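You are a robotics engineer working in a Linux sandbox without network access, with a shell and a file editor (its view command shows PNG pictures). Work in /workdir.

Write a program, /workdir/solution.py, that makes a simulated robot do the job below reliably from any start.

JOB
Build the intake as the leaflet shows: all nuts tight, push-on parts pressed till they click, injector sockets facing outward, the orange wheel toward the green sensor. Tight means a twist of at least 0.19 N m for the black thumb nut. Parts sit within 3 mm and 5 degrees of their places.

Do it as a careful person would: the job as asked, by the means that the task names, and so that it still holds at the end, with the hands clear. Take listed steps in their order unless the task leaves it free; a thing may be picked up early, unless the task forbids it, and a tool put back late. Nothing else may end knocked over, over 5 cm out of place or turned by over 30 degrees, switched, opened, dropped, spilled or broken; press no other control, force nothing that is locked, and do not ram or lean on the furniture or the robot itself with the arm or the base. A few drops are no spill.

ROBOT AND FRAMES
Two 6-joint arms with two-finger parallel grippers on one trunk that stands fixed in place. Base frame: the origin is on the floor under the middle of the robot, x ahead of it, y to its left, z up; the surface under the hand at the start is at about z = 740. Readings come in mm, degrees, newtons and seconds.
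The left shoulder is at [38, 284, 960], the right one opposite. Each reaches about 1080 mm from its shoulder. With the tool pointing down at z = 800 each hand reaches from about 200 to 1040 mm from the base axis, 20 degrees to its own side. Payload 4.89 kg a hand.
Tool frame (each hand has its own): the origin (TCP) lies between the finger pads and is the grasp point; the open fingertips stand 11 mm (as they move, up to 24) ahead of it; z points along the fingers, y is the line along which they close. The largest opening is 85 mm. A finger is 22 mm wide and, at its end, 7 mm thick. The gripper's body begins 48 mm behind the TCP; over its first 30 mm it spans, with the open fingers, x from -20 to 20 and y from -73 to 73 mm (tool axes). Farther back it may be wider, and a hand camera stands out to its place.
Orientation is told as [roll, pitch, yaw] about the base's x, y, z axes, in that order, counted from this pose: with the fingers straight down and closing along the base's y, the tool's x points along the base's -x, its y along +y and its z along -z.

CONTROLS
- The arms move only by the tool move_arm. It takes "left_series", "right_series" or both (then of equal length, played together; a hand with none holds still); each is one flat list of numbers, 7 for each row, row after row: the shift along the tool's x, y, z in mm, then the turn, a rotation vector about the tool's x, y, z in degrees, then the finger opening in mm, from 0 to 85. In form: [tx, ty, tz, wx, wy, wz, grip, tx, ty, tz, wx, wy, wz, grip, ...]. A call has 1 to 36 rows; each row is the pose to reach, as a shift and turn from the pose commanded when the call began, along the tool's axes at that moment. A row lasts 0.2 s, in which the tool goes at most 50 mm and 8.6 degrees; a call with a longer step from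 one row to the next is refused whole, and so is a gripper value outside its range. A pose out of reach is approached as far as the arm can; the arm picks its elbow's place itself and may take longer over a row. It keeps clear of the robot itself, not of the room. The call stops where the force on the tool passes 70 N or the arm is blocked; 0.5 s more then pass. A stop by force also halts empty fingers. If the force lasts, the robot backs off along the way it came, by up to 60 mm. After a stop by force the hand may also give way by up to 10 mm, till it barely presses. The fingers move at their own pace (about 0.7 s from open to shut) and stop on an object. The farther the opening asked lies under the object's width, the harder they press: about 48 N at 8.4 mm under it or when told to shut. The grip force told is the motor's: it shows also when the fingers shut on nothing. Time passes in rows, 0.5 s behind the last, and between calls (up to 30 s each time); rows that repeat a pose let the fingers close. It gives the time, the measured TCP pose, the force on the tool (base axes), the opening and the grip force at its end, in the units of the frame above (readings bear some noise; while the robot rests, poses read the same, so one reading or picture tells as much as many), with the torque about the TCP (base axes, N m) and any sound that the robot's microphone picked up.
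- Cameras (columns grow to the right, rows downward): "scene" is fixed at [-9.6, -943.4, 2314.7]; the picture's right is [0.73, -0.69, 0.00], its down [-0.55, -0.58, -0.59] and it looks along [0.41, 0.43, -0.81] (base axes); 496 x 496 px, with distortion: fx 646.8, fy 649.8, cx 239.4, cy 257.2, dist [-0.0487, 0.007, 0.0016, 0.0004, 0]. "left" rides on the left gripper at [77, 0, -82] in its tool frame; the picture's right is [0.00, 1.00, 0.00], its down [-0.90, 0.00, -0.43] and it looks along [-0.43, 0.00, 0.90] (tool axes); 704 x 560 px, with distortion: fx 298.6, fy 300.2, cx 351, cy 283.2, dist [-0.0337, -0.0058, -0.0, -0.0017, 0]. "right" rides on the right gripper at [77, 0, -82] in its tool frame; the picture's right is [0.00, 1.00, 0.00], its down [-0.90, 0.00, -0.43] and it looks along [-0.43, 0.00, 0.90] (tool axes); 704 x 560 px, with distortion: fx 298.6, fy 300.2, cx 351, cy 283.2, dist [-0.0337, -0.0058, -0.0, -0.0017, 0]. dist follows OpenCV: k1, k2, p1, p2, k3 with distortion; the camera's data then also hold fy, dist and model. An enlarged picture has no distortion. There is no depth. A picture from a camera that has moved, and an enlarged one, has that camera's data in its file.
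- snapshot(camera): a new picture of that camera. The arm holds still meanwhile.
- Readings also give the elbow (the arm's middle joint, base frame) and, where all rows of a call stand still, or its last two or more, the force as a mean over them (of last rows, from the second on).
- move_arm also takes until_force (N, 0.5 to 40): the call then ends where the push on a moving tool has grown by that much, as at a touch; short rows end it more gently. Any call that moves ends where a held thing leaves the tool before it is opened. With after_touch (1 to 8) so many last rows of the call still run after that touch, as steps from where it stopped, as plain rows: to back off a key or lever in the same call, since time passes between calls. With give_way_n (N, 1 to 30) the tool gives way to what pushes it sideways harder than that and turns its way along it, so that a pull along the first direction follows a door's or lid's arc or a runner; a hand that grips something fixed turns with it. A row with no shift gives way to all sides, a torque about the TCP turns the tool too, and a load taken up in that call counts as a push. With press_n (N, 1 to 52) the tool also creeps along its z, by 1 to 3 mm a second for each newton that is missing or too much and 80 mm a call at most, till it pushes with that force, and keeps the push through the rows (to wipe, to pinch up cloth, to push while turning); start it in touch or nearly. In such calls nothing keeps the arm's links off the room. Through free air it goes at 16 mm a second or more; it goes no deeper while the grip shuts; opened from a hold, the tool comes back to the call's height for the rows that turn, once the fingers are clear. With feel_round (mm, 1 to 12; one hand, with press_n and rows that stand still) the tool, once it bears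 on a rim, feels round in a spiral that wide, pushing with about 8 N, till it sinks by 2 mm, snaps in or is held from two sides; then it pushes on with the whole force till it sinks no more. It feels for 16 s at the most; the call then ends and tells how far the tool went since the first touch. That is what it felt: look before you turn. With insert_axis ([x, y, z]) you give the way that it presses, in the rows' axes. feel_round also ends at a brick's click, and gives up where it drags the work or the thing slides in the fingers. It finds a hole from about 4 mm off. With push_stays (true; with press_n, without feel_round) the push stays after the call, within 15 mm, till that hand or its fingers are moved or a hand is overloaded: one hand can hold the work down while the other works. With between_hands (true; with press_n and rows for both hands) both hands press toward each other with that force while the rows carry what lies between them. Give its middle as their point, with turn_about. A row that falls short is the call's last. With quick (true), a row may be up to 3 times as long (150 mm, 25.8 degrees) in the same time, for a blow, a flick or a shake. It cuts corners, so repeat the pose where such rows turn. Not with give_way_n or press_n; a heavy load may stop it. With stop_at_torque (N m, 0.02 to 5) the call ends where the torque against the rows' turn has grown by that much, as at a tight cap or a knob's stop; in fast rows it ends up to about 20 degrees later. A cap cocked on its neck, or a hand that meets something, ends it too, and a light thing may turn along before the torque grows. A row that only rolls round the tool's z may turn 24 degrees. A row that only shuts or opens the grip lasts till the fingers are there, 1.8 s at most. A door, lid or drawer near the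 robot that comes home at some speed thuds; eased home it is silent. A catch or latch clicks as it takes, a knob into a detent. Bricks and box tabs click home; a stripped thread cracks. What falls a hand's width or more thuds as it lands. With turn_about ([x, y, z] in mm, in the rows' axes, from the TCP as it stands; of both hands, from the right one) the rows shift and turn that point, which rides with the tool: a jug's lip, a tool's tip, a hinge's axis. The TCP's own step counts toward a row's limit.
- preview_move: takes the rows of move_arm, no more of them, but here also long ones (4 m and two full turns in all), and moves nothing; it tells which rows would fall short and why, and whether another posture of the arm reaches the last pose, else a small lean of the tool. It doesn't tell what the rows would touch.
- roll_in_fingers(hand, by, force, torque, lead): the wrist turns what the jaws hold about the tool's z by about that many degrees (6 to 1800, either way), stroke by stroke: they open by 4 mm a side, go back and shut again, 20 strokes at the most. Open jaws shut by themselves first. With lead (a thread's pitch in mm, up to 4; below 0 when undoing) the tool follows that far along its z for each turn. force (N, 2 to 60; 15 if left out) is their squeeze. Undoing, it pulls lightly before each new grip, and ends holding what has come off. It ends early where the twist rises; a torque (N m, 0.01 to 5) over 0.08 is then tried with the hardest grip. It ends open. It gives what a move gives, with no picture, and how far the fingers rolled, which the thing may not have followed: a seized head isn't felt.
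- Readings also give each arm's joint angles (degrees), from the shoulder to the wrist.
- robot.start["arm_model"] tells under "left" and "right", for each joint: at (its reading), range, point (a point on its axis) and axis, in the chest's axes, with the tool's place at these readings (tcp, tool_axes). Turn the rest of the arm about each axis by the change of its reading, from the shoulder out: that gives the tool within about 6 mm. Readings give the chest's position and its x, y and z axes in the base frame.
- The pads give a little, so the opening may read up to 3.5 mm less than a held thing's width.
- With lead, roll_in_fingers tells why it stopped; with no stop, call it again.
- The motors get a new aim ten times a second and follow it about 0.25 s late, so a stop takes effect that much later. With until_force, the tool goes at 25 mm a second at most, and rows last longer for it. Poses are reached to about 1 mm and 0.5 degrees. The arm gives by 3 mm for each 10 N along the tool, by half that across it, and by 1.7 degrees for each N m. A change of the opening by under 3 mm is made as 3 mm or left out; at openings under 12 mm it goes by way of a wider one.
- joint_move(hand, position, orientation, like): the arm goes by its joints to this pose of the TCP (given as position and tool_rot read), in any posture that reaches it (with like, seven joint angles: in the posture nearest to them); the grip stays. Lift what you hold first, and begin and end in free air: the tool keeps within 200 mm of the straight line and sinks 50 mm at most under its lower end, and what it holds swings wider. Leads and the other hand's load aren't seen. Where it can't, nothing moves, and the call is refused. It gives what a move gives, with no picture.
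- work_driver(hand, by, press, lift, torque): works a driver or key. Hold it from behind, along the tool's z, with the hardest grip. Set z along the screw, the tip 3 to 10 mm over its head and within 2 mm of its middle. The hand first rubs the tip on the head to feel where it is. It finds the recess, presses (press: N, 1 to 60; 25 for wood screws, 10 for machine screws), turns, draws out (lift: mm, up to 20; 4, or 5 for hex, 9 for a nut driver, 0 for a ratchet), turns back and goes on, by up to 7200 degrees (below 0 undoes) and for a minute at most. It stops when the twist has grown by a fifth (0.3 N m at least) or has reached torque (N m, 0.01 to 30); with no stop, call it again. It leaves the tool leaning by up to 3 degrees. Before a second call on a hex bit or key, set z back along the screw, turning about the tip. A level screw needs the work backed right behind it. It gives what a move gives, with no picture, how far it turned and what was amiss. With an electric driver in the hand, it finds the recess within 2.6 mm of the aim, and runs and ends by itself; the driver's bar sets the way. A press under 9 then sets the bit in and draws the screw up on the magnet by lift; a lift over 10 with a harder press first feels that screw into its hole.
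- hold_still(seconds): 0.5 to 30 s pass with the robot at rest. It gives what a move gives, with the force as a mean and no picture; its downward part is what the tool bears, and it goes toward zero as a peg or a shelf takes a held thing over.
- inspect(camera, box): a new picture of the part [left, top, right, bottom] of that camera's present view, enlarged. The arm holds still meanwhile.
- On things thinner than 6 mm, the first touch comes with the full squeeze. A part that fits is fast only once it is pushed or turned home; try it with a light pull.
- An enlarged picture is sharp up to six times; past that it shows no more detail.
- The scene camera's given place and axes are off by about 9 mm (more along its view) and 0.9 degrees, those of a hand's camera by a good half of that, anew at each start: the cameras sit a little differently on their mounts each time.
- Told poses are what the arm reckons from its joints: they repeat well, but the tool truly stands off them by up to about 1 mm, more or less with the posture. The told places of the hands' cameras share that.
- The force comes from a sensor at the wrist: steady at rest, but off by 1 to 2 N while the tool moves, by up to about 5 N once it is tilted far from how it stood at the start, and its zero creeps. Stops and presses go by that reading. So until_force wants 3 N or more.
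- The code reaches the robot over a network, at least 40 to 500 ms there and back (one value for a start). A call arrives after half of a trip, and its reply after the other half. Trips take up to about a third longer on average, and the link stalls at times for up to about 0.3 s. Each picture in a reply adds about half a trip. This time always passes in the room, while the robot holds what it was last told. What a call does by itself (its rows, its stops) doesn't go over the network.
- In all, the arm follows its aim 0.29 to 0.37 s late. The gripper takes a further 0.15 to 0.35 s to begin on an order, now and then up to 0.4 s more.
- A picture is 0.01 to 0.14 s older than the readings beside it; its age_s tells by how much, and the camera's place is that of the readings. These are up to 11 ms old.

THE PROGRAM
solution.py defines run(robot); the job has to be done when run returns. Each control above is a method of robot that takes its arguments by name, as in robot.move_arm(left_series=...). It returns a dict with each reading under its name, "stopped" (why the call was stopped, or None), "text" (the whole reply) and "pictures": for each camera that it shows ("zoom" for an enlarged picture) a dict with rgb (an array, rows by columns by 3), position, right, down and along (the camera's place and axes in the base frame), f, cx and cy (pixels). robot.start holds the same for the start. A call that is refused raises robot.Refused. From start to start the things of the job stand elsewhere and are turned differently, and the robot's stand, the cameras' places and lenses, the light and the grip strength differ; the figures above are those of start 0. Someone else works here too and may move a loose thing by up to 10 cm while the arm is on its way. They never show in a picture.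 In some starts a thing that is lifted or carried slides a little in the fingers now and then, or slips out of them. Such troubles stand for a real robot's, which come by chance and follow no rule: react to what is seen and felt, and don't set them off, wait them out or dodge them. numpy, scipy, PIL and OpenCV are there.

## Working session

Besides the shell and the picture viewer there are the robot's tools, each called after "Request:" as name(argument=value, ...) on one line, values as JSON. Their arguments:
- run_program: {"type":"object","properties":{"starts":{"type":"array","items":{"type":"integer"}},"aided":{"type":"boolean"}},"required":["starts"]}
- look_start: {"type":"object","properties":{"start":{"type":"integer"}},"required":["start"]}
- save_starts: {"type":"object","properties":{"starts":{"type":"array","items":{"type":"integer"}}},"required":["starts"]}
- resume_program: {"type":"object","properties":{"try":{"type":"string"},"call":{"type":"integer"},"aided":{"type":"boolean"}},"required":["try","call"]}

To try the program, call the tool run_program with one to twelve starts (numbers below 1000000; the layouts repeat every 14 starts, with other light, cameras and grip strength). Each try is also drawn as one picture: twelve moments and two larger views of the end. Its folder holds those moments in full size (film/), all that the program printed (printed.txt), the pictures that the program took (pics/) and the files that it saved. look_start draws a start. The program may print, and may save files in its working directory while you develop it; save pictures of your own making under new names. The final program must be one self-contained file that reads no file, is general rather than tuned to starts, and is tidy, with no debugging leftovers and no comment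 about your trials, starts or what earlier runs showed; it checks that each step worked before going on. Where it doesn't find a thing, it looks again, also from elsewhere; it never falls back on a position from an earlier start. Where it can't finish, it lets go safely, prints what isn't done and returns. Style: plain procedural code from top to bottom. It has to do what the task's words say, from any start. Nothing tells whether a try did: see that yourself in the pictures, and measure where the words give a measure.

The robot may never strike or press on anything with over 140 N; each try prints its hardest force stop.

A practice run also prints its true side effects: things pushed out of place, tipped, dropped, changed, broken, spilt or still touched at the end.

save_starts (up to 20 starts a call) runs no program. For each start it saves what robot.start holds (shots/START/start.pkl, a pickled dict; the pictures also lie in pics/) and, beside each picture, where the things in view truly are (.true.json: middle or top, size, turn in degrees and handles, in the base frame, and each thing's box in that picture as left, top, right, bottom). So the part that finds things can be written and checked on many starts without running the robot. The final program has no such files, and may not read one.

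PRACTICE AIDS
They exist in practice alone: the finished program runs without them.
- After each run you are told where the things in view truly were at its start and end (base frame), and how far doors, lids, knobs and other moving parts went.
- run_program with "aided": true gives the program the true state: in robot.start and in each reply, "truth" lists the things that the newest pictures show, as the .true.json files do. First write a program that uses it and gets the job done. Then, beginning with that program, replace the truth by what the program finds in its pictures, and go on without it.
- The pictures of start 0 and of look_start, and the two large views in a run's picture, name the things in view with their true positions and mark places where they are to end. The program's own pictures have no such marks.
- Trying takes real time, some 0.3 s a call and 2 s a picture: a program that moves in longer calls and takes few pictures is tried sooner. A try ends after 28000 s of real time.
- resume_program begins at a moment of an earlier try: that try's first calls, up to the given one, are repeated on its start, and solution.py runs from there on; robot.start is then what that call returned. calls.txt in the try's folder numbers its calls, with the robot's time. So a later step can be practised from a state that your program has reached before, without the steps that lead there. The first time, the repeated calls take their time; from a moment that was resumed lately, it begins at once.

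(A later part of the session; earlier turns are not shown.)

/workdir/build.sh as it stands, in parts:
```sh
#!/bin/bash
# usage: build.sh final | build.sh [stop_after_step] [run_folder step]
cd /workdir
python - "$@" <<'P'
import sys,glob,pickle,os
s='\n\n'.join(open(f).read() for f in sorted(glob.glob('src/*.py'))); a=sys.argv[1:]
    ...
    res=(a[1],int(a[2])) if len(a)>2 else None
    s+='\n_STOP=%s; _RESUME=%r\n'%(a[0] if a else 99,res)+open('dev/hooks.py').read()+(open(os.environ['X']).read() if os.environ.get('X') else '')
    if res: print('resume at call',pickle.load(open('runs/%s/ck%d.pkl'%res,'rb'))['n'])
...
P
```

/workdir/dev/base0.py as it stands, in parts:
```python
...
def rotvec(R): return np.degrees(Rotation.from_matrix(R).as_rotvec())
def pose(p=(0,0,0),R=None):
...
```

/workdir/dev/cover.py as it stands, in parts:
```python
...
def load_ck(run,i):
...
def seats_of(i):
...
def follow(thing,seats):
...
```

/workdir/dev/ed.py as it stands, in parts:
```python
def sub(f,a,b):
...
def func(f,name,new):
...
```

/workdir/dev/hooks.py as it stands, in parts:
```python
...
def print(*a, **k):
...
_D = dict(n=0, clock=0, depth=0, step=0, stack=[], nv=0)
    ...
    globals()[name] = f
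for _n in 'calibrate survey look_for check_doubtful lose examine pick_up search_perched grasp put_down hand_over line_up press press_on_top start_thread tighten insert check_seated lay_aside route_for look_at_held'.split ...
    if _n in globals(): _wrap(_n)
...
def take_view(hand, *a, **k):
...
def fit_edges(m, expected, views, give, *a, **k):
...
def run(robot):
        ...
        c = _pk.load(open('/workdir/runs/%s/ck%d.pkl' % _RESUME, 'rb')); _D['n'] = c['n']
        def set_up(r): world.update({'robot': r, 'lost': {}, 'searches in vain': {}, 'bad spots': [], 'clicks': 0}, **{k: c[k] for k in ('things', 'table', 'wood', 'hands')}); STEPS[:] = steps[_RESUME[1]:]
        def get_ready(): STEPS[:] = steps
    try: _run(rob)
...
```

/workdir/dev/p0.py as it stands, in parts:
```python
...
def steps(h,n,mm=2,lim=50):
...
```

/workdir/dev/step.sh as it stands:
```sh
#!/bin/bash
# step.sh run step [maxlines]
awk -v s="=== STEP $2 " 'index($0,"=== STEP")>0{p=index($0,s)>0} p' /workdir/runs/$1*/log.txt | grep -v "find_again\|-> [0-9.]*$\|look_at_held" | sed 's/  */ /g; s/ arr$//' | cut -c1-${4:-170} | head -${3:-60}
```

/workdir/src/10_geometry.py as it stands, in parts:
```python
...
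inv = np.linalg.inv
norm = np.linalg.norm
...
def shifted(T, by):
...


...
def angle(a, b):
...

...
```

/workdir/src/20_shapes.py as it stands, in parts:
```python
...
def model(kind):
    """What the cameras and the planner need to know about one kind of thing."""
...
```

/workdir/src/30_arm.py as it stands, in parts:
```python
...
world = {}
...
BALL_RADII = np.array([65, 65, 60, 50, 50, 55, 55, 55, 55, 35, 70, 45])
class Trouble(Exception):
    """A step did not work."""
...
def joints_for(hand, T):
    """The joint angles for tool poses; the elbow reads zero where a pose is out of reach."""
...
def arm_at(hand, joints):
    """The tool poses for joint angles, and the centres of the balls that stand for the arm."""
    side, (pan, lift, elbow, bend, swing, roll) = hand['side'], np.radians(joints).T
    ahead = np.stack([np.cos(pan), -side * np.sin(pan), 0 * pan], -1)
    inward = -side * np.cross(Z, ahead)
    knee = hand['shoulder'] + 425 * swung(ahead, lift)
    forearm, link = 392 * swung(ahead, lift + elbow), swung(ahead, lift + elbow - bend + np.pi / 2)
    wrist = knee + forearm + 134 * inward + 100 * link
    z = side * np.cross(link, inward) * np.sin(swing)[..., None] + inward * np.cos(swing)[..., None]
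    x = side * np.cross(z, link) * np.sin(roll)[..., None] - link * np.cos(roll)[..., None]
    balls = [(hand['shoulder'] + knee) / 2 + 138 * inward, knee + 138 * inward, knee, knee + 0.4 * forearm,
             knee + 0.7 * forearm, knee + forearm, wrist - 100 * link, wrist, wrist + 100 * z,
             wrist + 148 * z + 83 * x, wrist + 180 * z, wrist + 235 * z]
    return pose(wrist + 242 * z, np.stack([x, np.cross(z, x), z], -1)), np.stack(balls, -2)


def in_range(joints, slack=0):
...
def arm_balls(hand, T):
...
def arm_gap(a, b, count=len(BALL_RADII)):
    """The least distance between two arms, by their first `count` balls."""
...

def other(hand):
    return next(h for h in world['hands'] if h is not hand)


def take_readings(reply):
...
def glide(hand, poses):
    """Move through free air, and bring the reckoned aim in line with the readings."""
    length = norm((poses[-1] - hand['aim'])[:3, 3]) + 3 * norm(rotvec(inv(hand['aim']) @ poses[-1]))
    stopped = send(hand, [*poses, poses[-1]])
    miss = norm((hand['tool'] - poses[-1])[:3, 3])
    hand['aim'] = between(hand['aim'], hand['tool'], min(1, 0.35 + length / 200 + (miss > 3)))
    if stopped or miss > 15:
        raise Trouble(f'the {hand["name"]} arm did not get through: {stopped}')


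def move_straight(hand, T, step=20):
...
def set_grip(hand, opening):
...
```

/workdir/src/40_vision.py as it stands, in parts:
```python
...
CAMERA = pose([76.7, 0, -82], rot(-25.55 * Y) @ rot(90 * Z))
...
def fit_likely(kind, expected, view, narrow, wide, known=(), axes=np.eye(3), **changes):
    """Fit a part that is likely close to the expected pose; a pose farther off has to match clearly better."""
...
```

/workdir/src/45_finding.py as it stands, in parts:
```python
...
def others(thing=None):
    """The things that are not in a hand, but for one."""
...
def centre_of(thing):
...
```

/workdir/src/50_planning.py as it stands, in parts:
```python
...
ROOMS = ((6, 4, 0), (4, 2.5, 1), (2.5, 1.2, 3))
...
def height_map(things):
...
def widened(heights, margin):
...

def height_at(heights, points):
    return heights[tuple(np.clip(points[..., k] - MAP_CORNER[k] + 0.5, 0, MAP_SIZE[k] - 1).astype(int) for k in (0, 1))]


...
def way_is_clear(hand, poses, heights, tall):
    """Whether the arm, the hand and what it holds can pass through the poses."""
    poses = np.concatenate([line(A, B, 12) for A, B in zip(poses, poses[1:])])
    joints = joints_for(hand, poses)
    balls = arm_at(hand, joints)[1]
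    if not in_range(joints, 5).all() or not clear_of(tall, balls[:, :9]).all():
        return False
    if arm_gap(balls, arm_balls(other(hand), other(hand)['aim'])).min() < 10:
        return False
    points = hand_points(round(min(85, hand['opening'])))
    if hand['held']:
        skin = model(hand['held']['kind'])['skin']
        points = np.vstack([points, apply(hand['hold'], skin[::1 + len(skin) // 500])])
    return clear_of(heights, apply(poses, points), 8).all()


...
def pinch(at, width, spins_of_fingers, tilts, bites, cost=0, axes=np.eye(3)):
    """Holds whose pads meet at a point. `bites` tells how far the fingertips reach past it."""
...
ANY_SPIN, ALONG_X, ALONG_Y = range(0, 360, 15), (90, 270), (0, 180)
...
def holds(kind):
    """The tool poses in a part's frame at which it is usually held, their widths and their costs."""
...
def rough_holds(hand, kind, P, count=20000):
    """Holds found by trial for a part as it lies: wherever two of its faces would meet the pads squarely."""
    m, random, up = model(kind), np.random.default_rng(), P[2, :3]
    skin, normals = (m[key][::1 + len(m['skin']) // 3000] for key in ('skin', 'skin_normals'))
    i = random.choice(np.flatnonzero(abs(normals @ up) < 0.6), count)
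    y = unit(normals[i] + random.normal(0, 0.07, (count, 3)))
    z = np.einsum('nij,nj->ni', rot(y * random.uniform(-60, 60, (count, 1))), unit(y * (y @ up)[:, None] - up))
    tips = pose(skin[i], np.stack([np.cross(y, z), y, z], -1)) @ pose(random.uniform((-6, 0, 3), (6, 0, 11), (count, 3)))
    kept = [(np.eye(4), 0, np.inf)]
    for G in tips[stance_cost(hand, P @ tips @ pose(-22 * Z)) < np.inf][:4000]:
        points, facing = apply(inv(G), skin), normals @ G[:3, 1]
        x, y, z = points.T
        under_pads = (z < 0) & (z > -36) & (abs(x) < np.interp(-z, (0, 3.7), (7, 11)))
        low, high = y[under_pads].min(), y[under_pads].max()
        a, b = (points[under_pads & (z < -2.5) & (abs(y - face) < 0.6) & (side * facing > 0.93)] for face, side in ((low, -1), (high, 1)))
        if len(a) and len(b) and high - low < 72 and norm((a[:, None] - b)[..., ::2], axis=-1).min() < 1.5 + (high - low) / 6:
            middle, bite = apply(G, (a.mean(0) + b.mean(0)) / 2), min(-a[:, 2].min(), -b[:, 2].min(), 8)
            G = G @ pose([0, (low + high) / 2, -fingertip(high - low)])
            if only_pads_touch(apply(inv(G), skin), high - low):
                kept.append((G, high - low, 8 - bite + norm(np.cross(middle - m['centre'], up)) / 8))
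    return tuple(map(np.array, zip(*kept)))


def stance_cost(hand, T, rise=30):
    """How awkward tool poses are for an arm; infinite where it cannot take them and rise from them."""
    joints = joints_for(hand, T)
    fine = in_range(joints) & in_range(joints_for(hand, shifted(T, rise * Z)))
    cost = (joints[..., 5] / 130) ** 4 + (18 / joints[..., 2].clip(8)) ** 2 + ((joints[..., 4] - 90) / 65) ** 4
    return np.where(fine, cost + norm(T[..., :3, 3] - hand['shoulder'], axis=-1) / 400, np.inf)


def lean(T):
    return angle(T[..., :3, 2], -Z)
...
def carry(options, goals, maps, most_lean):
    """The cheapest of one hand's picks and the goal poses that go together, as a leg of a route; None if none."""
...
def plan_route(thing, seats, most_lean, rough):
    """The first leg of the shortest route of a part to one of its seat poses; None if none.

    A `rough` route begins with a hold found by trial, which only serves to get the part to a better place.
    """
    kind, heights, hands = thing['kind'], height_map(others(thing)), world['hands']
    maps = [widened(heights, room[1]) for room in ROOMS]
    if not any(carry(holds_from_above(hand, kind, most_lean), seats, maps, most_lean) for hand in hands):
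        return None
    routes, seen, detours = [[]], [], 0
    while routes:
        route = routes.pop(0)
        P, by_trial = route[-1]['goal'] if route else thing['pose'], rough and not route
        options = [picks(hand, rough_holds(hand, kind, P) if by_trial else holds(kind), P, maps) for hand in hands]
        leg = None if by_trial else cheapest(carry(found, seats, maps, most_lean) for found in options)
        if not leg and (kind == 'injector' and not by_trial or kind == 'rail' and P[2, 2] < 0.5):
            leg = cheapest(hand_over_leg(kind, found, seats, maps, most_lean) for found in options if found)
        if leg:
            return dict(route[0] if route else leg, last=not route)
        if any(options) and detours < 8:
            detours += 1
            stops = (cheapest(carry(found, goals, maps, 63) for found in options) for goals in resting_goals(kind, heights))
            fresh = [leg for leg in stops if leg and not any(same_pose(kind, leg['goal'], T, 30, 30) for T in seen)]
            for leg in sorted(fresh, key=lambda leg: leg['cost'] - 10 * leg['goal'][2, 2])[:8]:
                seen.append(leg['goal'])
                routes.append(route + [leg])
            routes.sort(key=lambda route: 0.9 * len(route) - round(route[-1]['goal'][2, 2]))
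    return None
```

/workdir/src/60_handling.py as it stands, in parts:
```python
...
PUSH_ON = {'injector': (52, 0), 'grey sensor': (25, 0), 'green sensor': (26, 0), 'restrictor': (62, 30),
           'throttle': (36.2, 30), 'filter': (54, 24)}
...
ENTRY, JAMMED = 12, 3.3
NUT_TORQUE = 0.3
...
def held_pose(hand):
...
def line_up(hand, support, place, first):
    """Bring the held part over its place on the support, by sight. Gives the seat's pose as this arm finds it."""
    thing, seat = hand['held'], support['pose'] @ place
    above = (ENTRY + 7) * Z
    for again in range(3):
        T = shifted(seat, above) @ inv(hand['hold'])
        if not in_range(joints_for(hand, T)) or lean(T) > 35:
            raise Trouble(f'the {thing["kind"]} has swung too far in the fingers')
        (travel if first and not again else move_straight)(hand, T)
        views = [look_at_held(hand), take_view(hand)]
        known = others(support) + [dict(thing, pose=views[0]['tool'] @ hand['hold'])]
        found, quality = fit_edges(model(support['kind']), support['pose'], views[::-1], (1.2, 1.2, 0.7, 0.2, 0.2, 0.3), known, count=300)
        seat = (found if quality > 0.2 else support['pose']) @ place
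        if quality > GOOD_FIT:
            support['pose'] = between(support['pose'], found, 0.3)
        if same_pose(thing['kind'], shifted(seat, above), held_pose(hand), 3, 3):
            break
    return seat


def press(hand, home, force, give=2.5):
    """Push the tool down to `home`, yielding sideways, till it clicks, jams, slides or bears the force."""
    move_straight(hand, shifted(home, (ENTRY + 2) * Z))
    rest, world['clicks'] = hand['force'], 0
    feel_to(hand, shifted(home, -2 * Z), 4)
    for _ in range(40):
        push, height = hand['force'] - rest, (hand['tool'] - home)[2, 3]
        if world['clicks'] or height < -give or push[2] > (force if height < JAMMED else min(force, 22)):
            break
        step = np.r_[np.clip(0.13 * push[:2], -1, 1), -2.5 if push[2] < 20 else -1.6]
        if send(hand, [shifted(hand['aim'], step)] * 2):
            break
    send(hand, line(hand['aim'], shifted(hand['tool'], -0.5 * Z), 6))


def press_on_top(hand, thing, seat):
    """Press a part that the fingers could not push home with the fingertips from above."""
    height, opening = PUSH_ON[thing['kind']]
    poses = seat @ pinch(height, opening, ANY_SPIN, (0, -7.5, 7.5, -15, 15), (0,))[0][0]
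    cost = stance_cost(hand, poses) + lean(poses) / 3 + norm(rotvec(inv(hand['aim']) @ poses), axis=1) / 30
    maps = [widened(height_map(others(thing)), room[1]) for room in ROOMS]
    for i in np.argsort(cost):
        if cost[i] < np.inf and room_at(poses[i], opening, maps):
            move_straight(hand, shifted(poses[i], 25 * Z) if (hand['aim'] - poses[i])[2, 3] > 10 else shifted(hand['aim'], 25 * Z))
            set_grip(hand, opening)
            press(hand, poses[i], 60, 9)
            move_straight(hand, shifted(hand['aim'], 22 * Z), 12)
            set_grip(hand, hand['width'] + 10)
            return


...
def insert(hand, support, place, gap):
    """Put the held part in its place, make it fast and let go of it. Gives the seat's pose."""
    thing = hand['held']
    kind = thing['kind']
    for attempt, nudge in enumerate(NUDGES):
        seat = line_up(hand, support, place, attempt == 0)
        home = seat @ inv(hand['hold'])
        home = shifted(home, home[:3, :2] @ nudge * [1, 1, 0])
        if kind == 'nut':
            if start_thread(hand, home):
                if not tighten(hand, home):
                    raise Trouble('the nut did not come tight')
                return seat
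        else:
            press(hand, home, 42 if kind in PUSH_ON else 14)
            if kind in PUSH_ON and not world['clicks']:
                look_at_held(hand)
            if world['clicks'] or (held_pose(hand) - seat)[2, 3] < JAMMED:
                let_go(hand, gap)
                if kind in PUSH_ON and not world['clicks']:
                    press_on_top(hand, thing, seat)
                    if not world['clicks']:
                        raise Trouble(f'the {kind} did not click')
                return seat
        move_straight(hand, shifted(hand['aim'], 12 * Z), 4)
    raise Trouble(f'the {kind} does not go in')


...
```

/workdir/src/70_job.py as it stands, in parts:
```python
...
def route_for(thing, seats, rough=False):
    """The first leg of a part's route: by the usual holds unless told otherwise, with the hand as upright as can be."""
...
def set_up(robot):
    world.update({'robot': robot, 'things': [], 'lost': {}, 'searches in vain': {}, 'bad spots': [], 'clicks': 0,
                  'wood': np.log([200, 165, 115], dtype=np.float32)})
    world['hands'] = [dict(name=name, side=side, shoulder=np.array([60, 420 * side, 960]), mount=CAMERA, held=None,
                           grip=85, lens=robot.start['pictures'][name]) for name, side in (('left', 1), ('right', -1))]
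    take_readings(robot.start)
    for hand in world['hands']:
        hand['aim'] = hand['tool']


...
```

```bash
cd /workdir && cp -r src data/src_023 && cat dev/ed.py && python - <<'P'
import sys; sys.path.insert(0,'dev')
from ed import *
# --- the other shoulder, and poses that were not reached
sub('src/30_arm.py',"np.radians(joints).T\n","np.radians(np.moveaxis(joints, -1, 0))\n")
sub('src/30_arm.py','''def other(hand):
''','''def shoulder_gap(hand, balls):
    """The least distance between an arm and the housing of the other shoulder."""
    return (norm(balls - [50, -350 * hand['side'], 960], axis=-1) - BALL_RADII).min(-1) - 175


def other(hand):
''')
sub('src/30_arm.py','''    if stopped or miss > 15:
        raise''','''    if stopped or miss > 15:
        hand['not reached'] += [poses[-1]] * (not stopped)
        raise''')
sub('src/50_planning.py',"""    if arm_gap(balls, arm_balls(other(hand), other(hand)['aim'])).min() < 10:
""","""    if arm_gap(balls, arm_balls(other(hand), other(hand)['aim'])).min() < 10 or shoulder_gap(hand, balls).min() < 5:
""")
func('src/50_planning.py','stance_cost','''def stance_cost(hand, T, rise=30):
    """How awkward tool poses are for an arm; infinite where it cannot take them and rise from them."""
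    joints = joints_for(hand, T)
    fine = in_range(joints) & in_range(joints_for(hand, shifted(T, rise * Z))) & (shoulder_gap(hand, arm_at(hand, joints)[1]) > 30)
    cost = (joints[..., 5] / 130) ** 4 + (18 / joints[..., 2].clip(8)) ** 2 + ((joints[..., 4] - 90) / 65) ** 4
    for missed in hand['not reached']:
        cost += 10 * (norm((T - missed)[..., :3, 3], axis=-1) < 100) * (angle(T[..., :3, 2], missed[:3, 2]) < 20)
    return np.where(fine, cost + norm(T[..., :3, 3] - hand['shoulder'], axis=-1) / 400, np.inf)
''')
sub('src/70_job.py',"""    world['hands'] = [dict(name=name, side=side, shoulder=np.array([60, 420 * side, 960]), mount=CAMERA, held=None,
                           grip=85, lens=robot.start['pictures'][name]) for name, side in (('left', 1), ('right', -1))]
""","""    world['hands'] = [dict(name=name, side=side, shoulder=np.array([60, 420 * side, 960]), mount=CAMERA, held=None, grip=85,
                           unreached=[], lens=robot.start['pictures'][name]) for name, side in (('left', 1), ('right', -1))]
""")
for f in ('src/30_arm.py','src/50_planning.py'): sub(f,"hand['not reached']","hand['unreached']")
# --- line up about the seat
sub('src/60_handling.py',"""        found, quality = fit_edges(model(support['kind']), support['pose'], views[::-1], (1.2, 1.2, 0.7, 0.2, 0.2, 0.3), known, count=300)
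""","""        found, quality = fit_edges(m, support['pose'], views[::-1], (0.7, 0.7, 0.35, 0.3, 0.3, 0.3), known, count=300)
""")
sub('src/60_handling.py',"""    above = (ENTRY + 7) * Z
""","""    m, above = dict(model(support['kind']), centre=place[:3, 3]), (ENTRY + 7) * Z
""")
sub('src/60_handling.py',"def press(hand, home, force, give=2.5):","def press(hand, home, force, give=2.5, jammed=JAMMED):")
sub('src/60_handling.py',"(force if height < JAMMED else min(force, 22))","(force if height < jammed else min(force, 22))")
func('src/60_handling.py','press_on_top','''def nearest_hold(hand, thing, seat, choice, most_lean):
    """Of some holds on a seated part, the one that the hand can take most upright and with little turning; None if none."""
    options = [dict(hand=hand, hold=G, width=width, cost=cost + lean(G) / 3 + norm(rotvec(inv(hand['aim']) @ seat @ G)) / 30)
               for G, width, cost in choice]
    leg = carry(options, seat[None], room_maps(height_map(others(thing))), most_lean)
    return leg and leg['hold']


def press_on_top(hand, thing, seat):
    """Press a part that the fingers could not push home with the fingertips from above."""
    height, opening = PUSH_ON[thing['kind']]
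    poses = pinch(height, opening, ANY_SPIN, (0, -7.5, 7.5, -15, 15), (0,))[0][0]
    hold = nearest_hold(hand, thing, seat, [(G, opening, 0) for G in poses], 17)
    if hold is not None:
        home = seat @ hold
        move_straight(hand, shifted(home if (hand['aim'] - home)[2, 3] > 10 else hand['aim'], 25 * Z))
        set_grip(hand, opening)
        press(hand, home, 60, 9, 2 * JAMMED)
        move_straight(hand, shifted(hand['aim'], 22 * Z), 12)
        set_grip(hand, hand['width'] + 10)
''')
func('src/60_handling.py','tighten','''def roll_tight(hand):
    """Roll the nut between the fingers till the twist stops it, and lift them off. Tells whether it came tight."""
    for _ in range(5):
        reply = take_readings(world['robot'].roll_in_fingers(hand=hand['name'], by=1080, lead=1.0, torque=NUT_TORQUE))
        hand.update(aim=hand['tool'], grip=hand['opening'])
        if reply['stopped']:
            break
    move_straight(hand, shifted(hand['aim'], 28 * Z), 12)
    return 'torque asked' in (reply['stopped'] or '')


def tighten(hand, seat):
    """Let go of the nut that has caught its thread, stand the hand squarely over it, and run it down the stud."""
    thing, hand['held'] = hand['held'], None
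    thing.update(pose=pose(held_pose(hand)[:3, 3], seat[:3, :3]), hand=None)
    for _ in range(3):
        set_grip(hand, hand['width'] + 9)
        hold = nearest_hold(hand, thing, shifted(thing['pose'], (seat - thing['pose'])[2, 3] * Z), zip(*holds('nut')), 8)
        if hold is None:
            break
        move_straight(hand, thing['pose'] @ hold, 8)
        if roll_tight(hand):
            thing['pose'] = seat
            return
        set_grip(hand, hand['width'] + 9)
        view = take_view(hand, centre_of(thing), 35)
        thing['pose'], quality = fit_likely('nut', thing['pose'], view, (0.5, 0.5, 1.5, 0.5, 0.5), (1, 1, 3, 2, 2), others(thing))
        if quality < 0.4:
            break
    raise Trouble('the nut did not come tight')
''')
sub('src/60_handling.py',"""                if not tighten(hand, home):
                    raise Trouble('the nut did not come tight')
""","""                tighten(hand, seat)
""")
sub('src/60_handling.py',"    maps = [widened(heights, room[1]) for room in ROOMS]\n","    maps = room_maps(heights)\n")
sub('src/50_planning.py',"    maps = [widened(heights, room[1]) for room in ROOMS]\n","    maps = room_maps(heights)\n")
sub('src/50_planning.py','''def height_at(''','''def room_maps(heights):
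    return [widened(heights, margin) for _, margin, _ in ROOMS]


def height_at(''')
P
grep -n "unreached\|hands\b.*load\|def load_ck" -A3 dev/cover.py | head -30; grep -n "def start_thread" -A16 src/60_handling.py; grep -h "insert .* base.*\(168\| 64\.\|-64\.\)" runs/02[0-3]*/log.txt | awk '{print $NF}' | sort | uniq -c
```

```text
def sub(f,a,b):
    f='/workdir/'+f; s=open(f).read(); assert s.count(a)==1,(f,a,s.count(a)); open(f,'w').write(s.replace(a,b))
def func(f,name,new):
    import re
    f='/workdir/'+f; s=open(f).read(); m=re.search(r'^def %s\(.*?(?=^\S|\Z)'%name,s,re.S|re.M); assert m,name
    tail=m.group(0)[len(m.group(0).rstrip('\n')):]
    open(f,'w').write(s[:m.start()]+(new.strip('\n')+tail if new else '')+s[m.end():])
4:def load_ck(run,i):
5-    c=pickle.load(open('/workdir/runs/%s/ck%d.pkl'%(run,i),'rb')); world.clear(); world.update({'bad spots':[],'lost':{},'searches in vain':{}},**{k:c[k] for k in('things','table','wood','hands')})
6-def seats_of(i):
7-    kind,carrier,at=STEPS[i]; return thing_of(carrier)['pose']@pose(at)@spins(15 if kind in ROUND else 180 if kind=='grey sensor' else 360)
177:def start_thread(hand, home):
178-    """Set the nut on its stud and give it a first turn under a light push. Tells whether it then holds."""
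179-    angles, over = np.arange(5, 171, 5), shifted(home, ENTRY * Z)
180-    back, ahead = (5 * np.cumprod(in_range(joints_for(hand, about_nut(hand, over, way * angles)))).sum() for way in (-1, 1))
181-    back = np.clip(110 - ahead, 0, back)
182-    move_straight(hand, about_nut(hand, over, -back))
183-    feel_to(hand, shifted(about_nut(hand, home, -back), -2 * Z), 4)
184-    angles = np.linspace(0, back + ahead, 23)
185-    send(hand, shifted(about_nut(hand, hand['aim'], angles), -np.outer(1.5 + angles / 360, Z)))
186-    turned = hand['aim']
187-    caught = feel_to(hand, shifted(turned, 7 * Z), 7)
188-    if caught:
189-        send(hand, line(hand['aim'], shifted(turned, 1.5 * Z)))
190-    return caught
191-
192-
193-def roll_tight(hand):
      1 4
     57 6
```

```bash
cd /workdir && python - <<'P'
import sys; sys.path.insert(0,'dev')
from ed import *
sub('src/30_arm.py','''    if stopped or miss > 15:
        hand['unreached'] += [poses[-1]] * (not stopped)
''','''    if miss > 15 and not stopped:
        hand['unreached'].append(poses[-1])
    if miss > 15 or stopped:
''')
sub('src/60_handling.py',"               for G, width, cost in choice]","               for G, width, cost in choice if lean(G) < most_lean]")
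sub('dev/hooks.py',"STEPS[:] = steps[_RESUME[1]:]\n","STEPS[:] = steps[_RESUME[1]:]; [h.setdefault('unreached', []) for h in world['hands']]\n")
sub('dev/hooks.py',"start_thread tighten insert","start_thread tighten nearest_hold insert")
sub('dev/cover.py',"for k in('things','table','wood','hands')})\n","for k in('things','table','wood','hands')}); [h.setdefault('unreached',[]) for h in world['hands']]\n")
P
cat dev/cover.py; cat > dev/t_53.py <<'P'
exec(open('/workdir/dev/cover.py').read().split("if __name__")[0])
load_ck('023_start53',9)
for t in world['things']:
    if t['kind']=='blue trumpet' and t['loose']:
        print(centre_of(t)); t0=time.time(); leg=route_for(t,seats_of(9)); print(leg['hand']['name'],leg['last'],leg['cost'],lean(t['pose']@leg['hold']),leg['goal'][:3,3],time.time()-t0)
for run in ('023_start44','023_start48'):
  for i in (5,6,12,13):
    if not glob.glob('runs/%s/ck%d.pkl'%(run,i)): continue
    load_ck(run,i); s=seats_of(i)[0]
    for h in world['hands']:
        t0=time.time(); G=nearest_hold(h,None,s,zip(*holds('nut')),8); print(run,i,h['name'],None if G is None else (lean(G).round(1),G[:3,3].round(1)),round(time.time()-t0,2))
P
python dev/t_53.py
```

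```text
# planner coverage: cover.py n_per_case [kind ...]
exec(open('/workdir/dev/lib.py').read())
STEP={'injector':3,'rail':4,'nut':12,'silver trumpet':7,'blue trumpet':8,'cover':11,'grey sensor':14,'green sensor':15,'restrictor':16,'throttle':17,'filter':18}
def load_ck(run,i):
    c=pickle.load(open('/workdir/runs/%s/ck%d.pkl'%(run,i),'rb')); world.clear(); world.update({'bad spots':[],'lost':{},'searches in vain':{}},**{k:c[k] for k in('things','table','wood','hands')}); [h.setdefault('unreached',[]) for h in world['hands']]
def seats_of(i):
    kind,carrier,at=STEPS[i]; return thing_of(carrier)['pose']@pose(at)@spins(15 if kind in ROUND else 180 if kind=='grey sensor' else 360)
def follow(thing,seats):
    out=''
    for _ in range(5):
        leg=route_for(thing,seats)
        if not leg: return out+'X'
        out+=leg['hand']['name'][0]+'*'*(not any(np.array_equal(leg['hold'],G) for G in holds(thing['kind'])[0]))+'H'*('second' in leg)
        if leg['last']: return out
        thing['pose']=leg['goal']
    return out+'?'
if __name__=='__main__':
  rng=np.random.default_rng(1); runs=['017_start%d'%s for s in (22,26,28,15,24,21,27)]; STEP['injector']=2
  for kind in sys.argv[2:] or STEP:
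    for r,rest in zip(RESTS.get(kind,[UPRIGHT]),model(kind)['rests']):
        res=[]; t0=time.process_time()
        for k in range(int(sys.argv[1])):
            i=STEP[kind]+(k%2)*(kind=='nut'); load_ck(runs[k%len(runs)],i)
            thing=[t for t in world['things'] if t['kind']==kind and t['loose']][0]; c=centre_of(thing)*[1,1,0]+TABLE*Z
            while 1:
                T=pose(c+np.r_[rng.uniform(-100,100,2),0],rot(rng.uniform(0,360)*Z))@rest
                if overlap(kind,T,others(thing))<0 and on_table(T[:3,3],30) and clear_of(height_map(others(thing)),apply(T,model(kind)['skin'])+Z,0).all(): break
            thing['pose']=T; s=follow(thing,seats_of(i)); res.append(s+(str(T[:2,3].round()) if 'X' in s else ''))
        print(kind,r,' '.join(res),'%.1fs'%((time.process_time()-t0)/len(res)),flush=True)
[ 396.67 -402.01  762.65]
right False 1.937411528195864 2.2377852122309543 [ 435.98 -326.96  760.37] 1.5391135215759277
023_start44 5 left (np.float64(4.5), array([-1.4,  0. , 27.7])) 0.36
023_start44 5 right (np.float64(0.0), array([ 0. ,  0. , 27.7])) 0.12
023_start44 6 left None 0.16
023_start44 6 right (np.float64(0.0), array([ 0. ,  0. , 27.7])) 0.1
023_start44 12 left (np.float64(4.5), array([-1.2,  0.7, 27.7])) 0.16
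023_start44 12 right (np.float64(4.5), array([-1.4, -0.4, 27.7])) 0.11
023_start44 13 left None 0.16
023_start44 13 right (np.float64(0.0), array([ 0. ,  0. , 27.7])) 0.11
023_start48 5 left (np.float64(0.0), array([ 0. ,  0. , 27.7])) 0.16
023_start48 5 right (np.float64(0.0), array([ 0. ,  0. , 27.7])) 0.11
023_start48 6 left None 0.16
023_start48 6 right (np.float64(0.0), array([ 0. ,  0. , 27.7])) 0.11
023_start48 12 left (np.float64(0.0), array([ 0. ,  0. , 27.7])) 0.16
023_start48 12 right (np.float64(0.0), array([ 0. ,  0. , 27.7])) 0.11
```

```bash
cd /workdir && cat > dev/x4.py <<'P'

# experiment: nuts are held with a 15 degree lean
_carry = carry
def carry(options, goals, maps, most_lean):
    if _D['stack'][-1:] == ['route_for'] and _D['step'] in (12, 13):
        return _carry([o for o in options if 14 < lean(o['hold']) < 16], goals, maps, 20)
    return _carry(options, goals, maps, most_lean)
_hfa = holds_from_above
def holds_from_above(hand, kind, most_lean): return _hfa(hand, kind, max(most_lean, 17))
P
X=dev/x4.py ./build.sh 14 023_start48 12
```

```text
resume at call 378
2113 lines
```

Request:
resume_program(try="023_start48", call=378)

```text
start 48: the program ran to its end; ended at 1280 s after 64 calls; force stops 0; side effects: none; picture: runs/025_start48/film.png
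truly, at the start (base frame, mm): red fuel rail middle [799.0, 106.0, 754.0], turned 176.0 degrees; carbon plenum cover middle [678.0, -137.0, 769.0], turned -86.0 degrees; short silver trumpet middle [952.0, -291.0, 758.0], turned 26.0 degrees; long blue trumpet middle [953.0, -507.0, 767.0], turned 28.0 degrees; long blue trumpet middle [729.0, -378.0, 767.0], turned -138.0 degrees; short silver trumpet middle [821.0, -395.0, 758.0], turned 97.0 degrees; fuel injector middle [618.0, 329.0, 748.0], turned 46.0 degrees; fuel injector middle [891.0, 328.0, 748.0], turned 124.0 degrees; fuel injector middle [790.0, 259.0, 748.0], turned -103.0 degrees; fuel injector middle [828.0, 31.0, 750.0], turned 18.0 degrees; black thumb nut middle [643.0, 186.0, 747.0], turned -84.0 degrees; black thumb nut middle [631.0, 92.0, 747.0], turned -52.0 degrees; black thumb nut middle [1049.0, 125.0, 747.0], turned -153.0 degrees; black thumb nut middle [711.0, 293.0, 747.0], turned 71.0 degrees; grey pressure sensor middle [756.0, -493.0, 750.0], turned -38.0 degrees; green temperature sensor middle [809.0, -486.0, 749.0], turned -134.0 degrees
truly, at the end (base frame, mm): red fuel rail middle [767.0, -178.0, 813.0], turned -90.0 degrees; carbon plenum cover middle [858.0, -170.0, 831.0], turned -90.0 degrees; fuel injector middle [775.0, -74.0, 782.0], turned -90.0 degrees; fuel injector middle [775.0, -202.0, 782.0], turned -91.0 degrees; fuel injector middle [775.0, -138.0, 782.0], turned -90.0 degrees; fuel injector middle [775.0, -266.0, 782.0], turned -90.0 degrees; black thumb nut middle [752.0, -234.0, 834.0], turned -39.0 degrees; black thumb nut middle [752.0, -106.0, 834.0], turned 17.0 degrees; black thumb nut middle [1049.0, 125.0, 747.0], turned -153.0 degrees;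 black thumb nut middle [842.0, -2.0, 813.0], turned 141.0 degrees; grey pressure sensor middle [756.0, -493.0, 750.0], turned -38.0 degrees; green temperature sensor middle [809.0, -486.0, 749.0], turned -134.0 degrees; white restrictor middle [804.0, -672.0, 764.0], turned -158.0 degrees; throttle body middle [938.0, -406.0, 758.0], turned 38.0 degrees; red air filter middle [664.0, -482.0, 767.0], turned 139.0 degrees
Trouble: the nut cannot be taken from where it lies
FAILED ('nut', 'base', (-16, -168, 66))
Not done: nut, grey sensor, green sensor, restrictor, throttle, filter
```

```bash
cd /workdir && ls runs | tail -3 && dev/step.sh 025_start48 12 60 220 | tail -32; dev/step.sh 025_start48 13 14 200
```

```text
023_start53
024_start11
025_start48
 383 989.8 fit nut v [383] q0.74 [ 0. -0. -0.] [0. 0. 0.5]
 383 989.8 -> True
 383 989.8 route_for nut[711. 293. 748.]
 383 989.8 -> leg[left w23 (6, 4, 0) last=True cost7.9]
 383 989.8 pick_up nut[711. 293. 748.] leg[left w23 (6, 4, 0) last=True cost7.9]
 385 993.6 fit nut v [385] q0.81 [ 0.2 -0.3 0. ] [ 0. 0. -0.]
 385 993.6 grasp left nut[711. 293. 748.] [706.2 293.6 767.1]l15 23.20
 387 998.0 grip 0 -> 22.7 force 55.6
 388 999.5 insert left base[ 823. -170. 786.] [-16. 168. 66.]l180 6
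 388 999.5 line_up left base[ 823. -170. 786.] [-16. 168. 66.]l180 True
 390 1004.7 fit nut v [390] q0.67 [-0.2 0. 0.3] [-0. -0.1 0. ]
 390 1004.7 fit nut v [390] q0.70 [-1.1 -0. 1.3] [-0. -0.5 0. ]
 391 1004.7 fit base v [391, 390] q0.40 [-0.2 0.8 -0.2] [-0.1 0.1 0.4]
 391 1004.7 start_thread left [841.5 3.6 832.2]l15
 392 1007.8 . [-0.2 0.4 12.5] F [ 0.8 -0.8 -0.8] M [0.09, 0.1, 0.01] w 22.7
 393 1009.0 . [-1.1 -0.7 7.5] F [-2.3 -2.2 0.8] M [0.06, -0.01, 0.01] w 22.1
 394 1014.4 . [-0.4 -0.9 7.5] F [ 0.4 -3.9 2.2] M [-0.14, -0.06, 0.1] w 22.1
 395 1015.7 . [-0.4 -1. 7.5] F [-0.9 0.1 -0.3] M [-0.15, -0.05, 0.05] w 22.1
 396 1016.6 . [-0.4 -0.9 7.5] F [ 0.6 -4. -1. ] M [-0.14, -0.05, 0.06] w 22.1
 396 1016.6 -> True
 396 1016.6 tighten left [842.6 -1. 805.1]l180
 397 1019.1 nearest_hold left nut[842. -2. 820.] [842.2 -1.9 805.1]l180 <zip object at 0x7fb72233b540> 8
 397 1019.1 -> [ 0. 0. 27.7]l0
 399 1084.2 REPLY roll_in_fingers {'fingers rolled': 950.0, 'strokes': 6}
 399 1084.2 . [ 2.2 -0.6 5.8] F [-0.1 0. -0.5] M [-0.02, -0.01, 0.01] w 34.9
 400 1147.5 REPLY roll_in_fingers {'fingers rolled': 900.0, 'strokes': 6}
 400 1147.5 . [ 2. -0.5 3. ] F [-0.1 -0.4 0. ] M [0.04, -0.01, 0.01] w 34.9
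 401 1172.2 REPLY roll_in_fingers {'stopped': 'the twist at the wrist rose to the torque asked for', 'fingers rolled': 103.0, 'strokes': 3}
 401 1172.2 . [-2.1 0.8 3. ] F [-0.6 0.3 -0.9] M [-0.05, -0.08, 0.0] w 34.9
 402 1173.7 check_seated left nut[843. -1. 813.] [842.6 -1. 805.1]l180
 403 1173.7 fit nut v [403] q0.73 [-0.5 -1.2 0.9] [ 0.1 -0.1 -0. ]
 403 1173.7 fit nut v [403] q0.73 [-0.8 -0.7 1.9] [ 0.9 -0.3 0. ]
 403 1173.7 === STEP 13 nut cpu 7
 403 1173.7 route_for nut[1047. 125. 748.]
 403 1173.7 examine nut[1047. 125. 748.] None
 407 1183.4 search nut [407] 10 1.48(0.69)@1050,125,748/0 1.40(0.67)@1050,125,748/0 1.18(0.38)@1051,126,752/90 1.15(0.34)@1052,124,752/90 1.15(0.31)@1048,125,752/90
 407 1183.4 fit nut v [407] q0.68 [ 0. -0. 0.] [0. 0. 1.]
 407 1183.4 fit nut v [407] q0.67 [ 0. -0. 0.] [-0. -0. 1.4]
 407 1183.4 -> True
 407 1183.4 route_for nut[1050. 125. 748.]
 407 1183.4 TROUBLE the nut cannot be taken from where it lies
 407 1183.4 === STEP 13 nut cpu 13
 407 1183.4 route_for nut[1050. 125. 748.]
 407 1183.4 examine nut[1050. 125. 748.] None
 410 1190.6 search nut [410] 10 1.40(0.66)@1050,125,748/0 1.40(0.65)@1050,125,748/0 1.14(0.35)@1052,125,752/90 1.14(0.36)@1052,126,752/90 1.12(0.30)@1048,124,752/90
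 410 1190.6 fit nut v [410] q0.65 [ 0. -0. 0.] [-0. -0. 1.1]
```

```bash
cd /workdir && python - <<'P'
exec(open('/workdir/dev/cover.py').read().split("if __name__")[0])
load_ck('025_start48',13)
for t in world['things']:
    if t['kind']=='nut' and t['loose']: print(centre_of(t), follow(t,seats_of(13)))
P
./build.sh && cp -r src data/src_026
```

```text
[1047.27  125.41  747.5 ] lr
2104 lines
```

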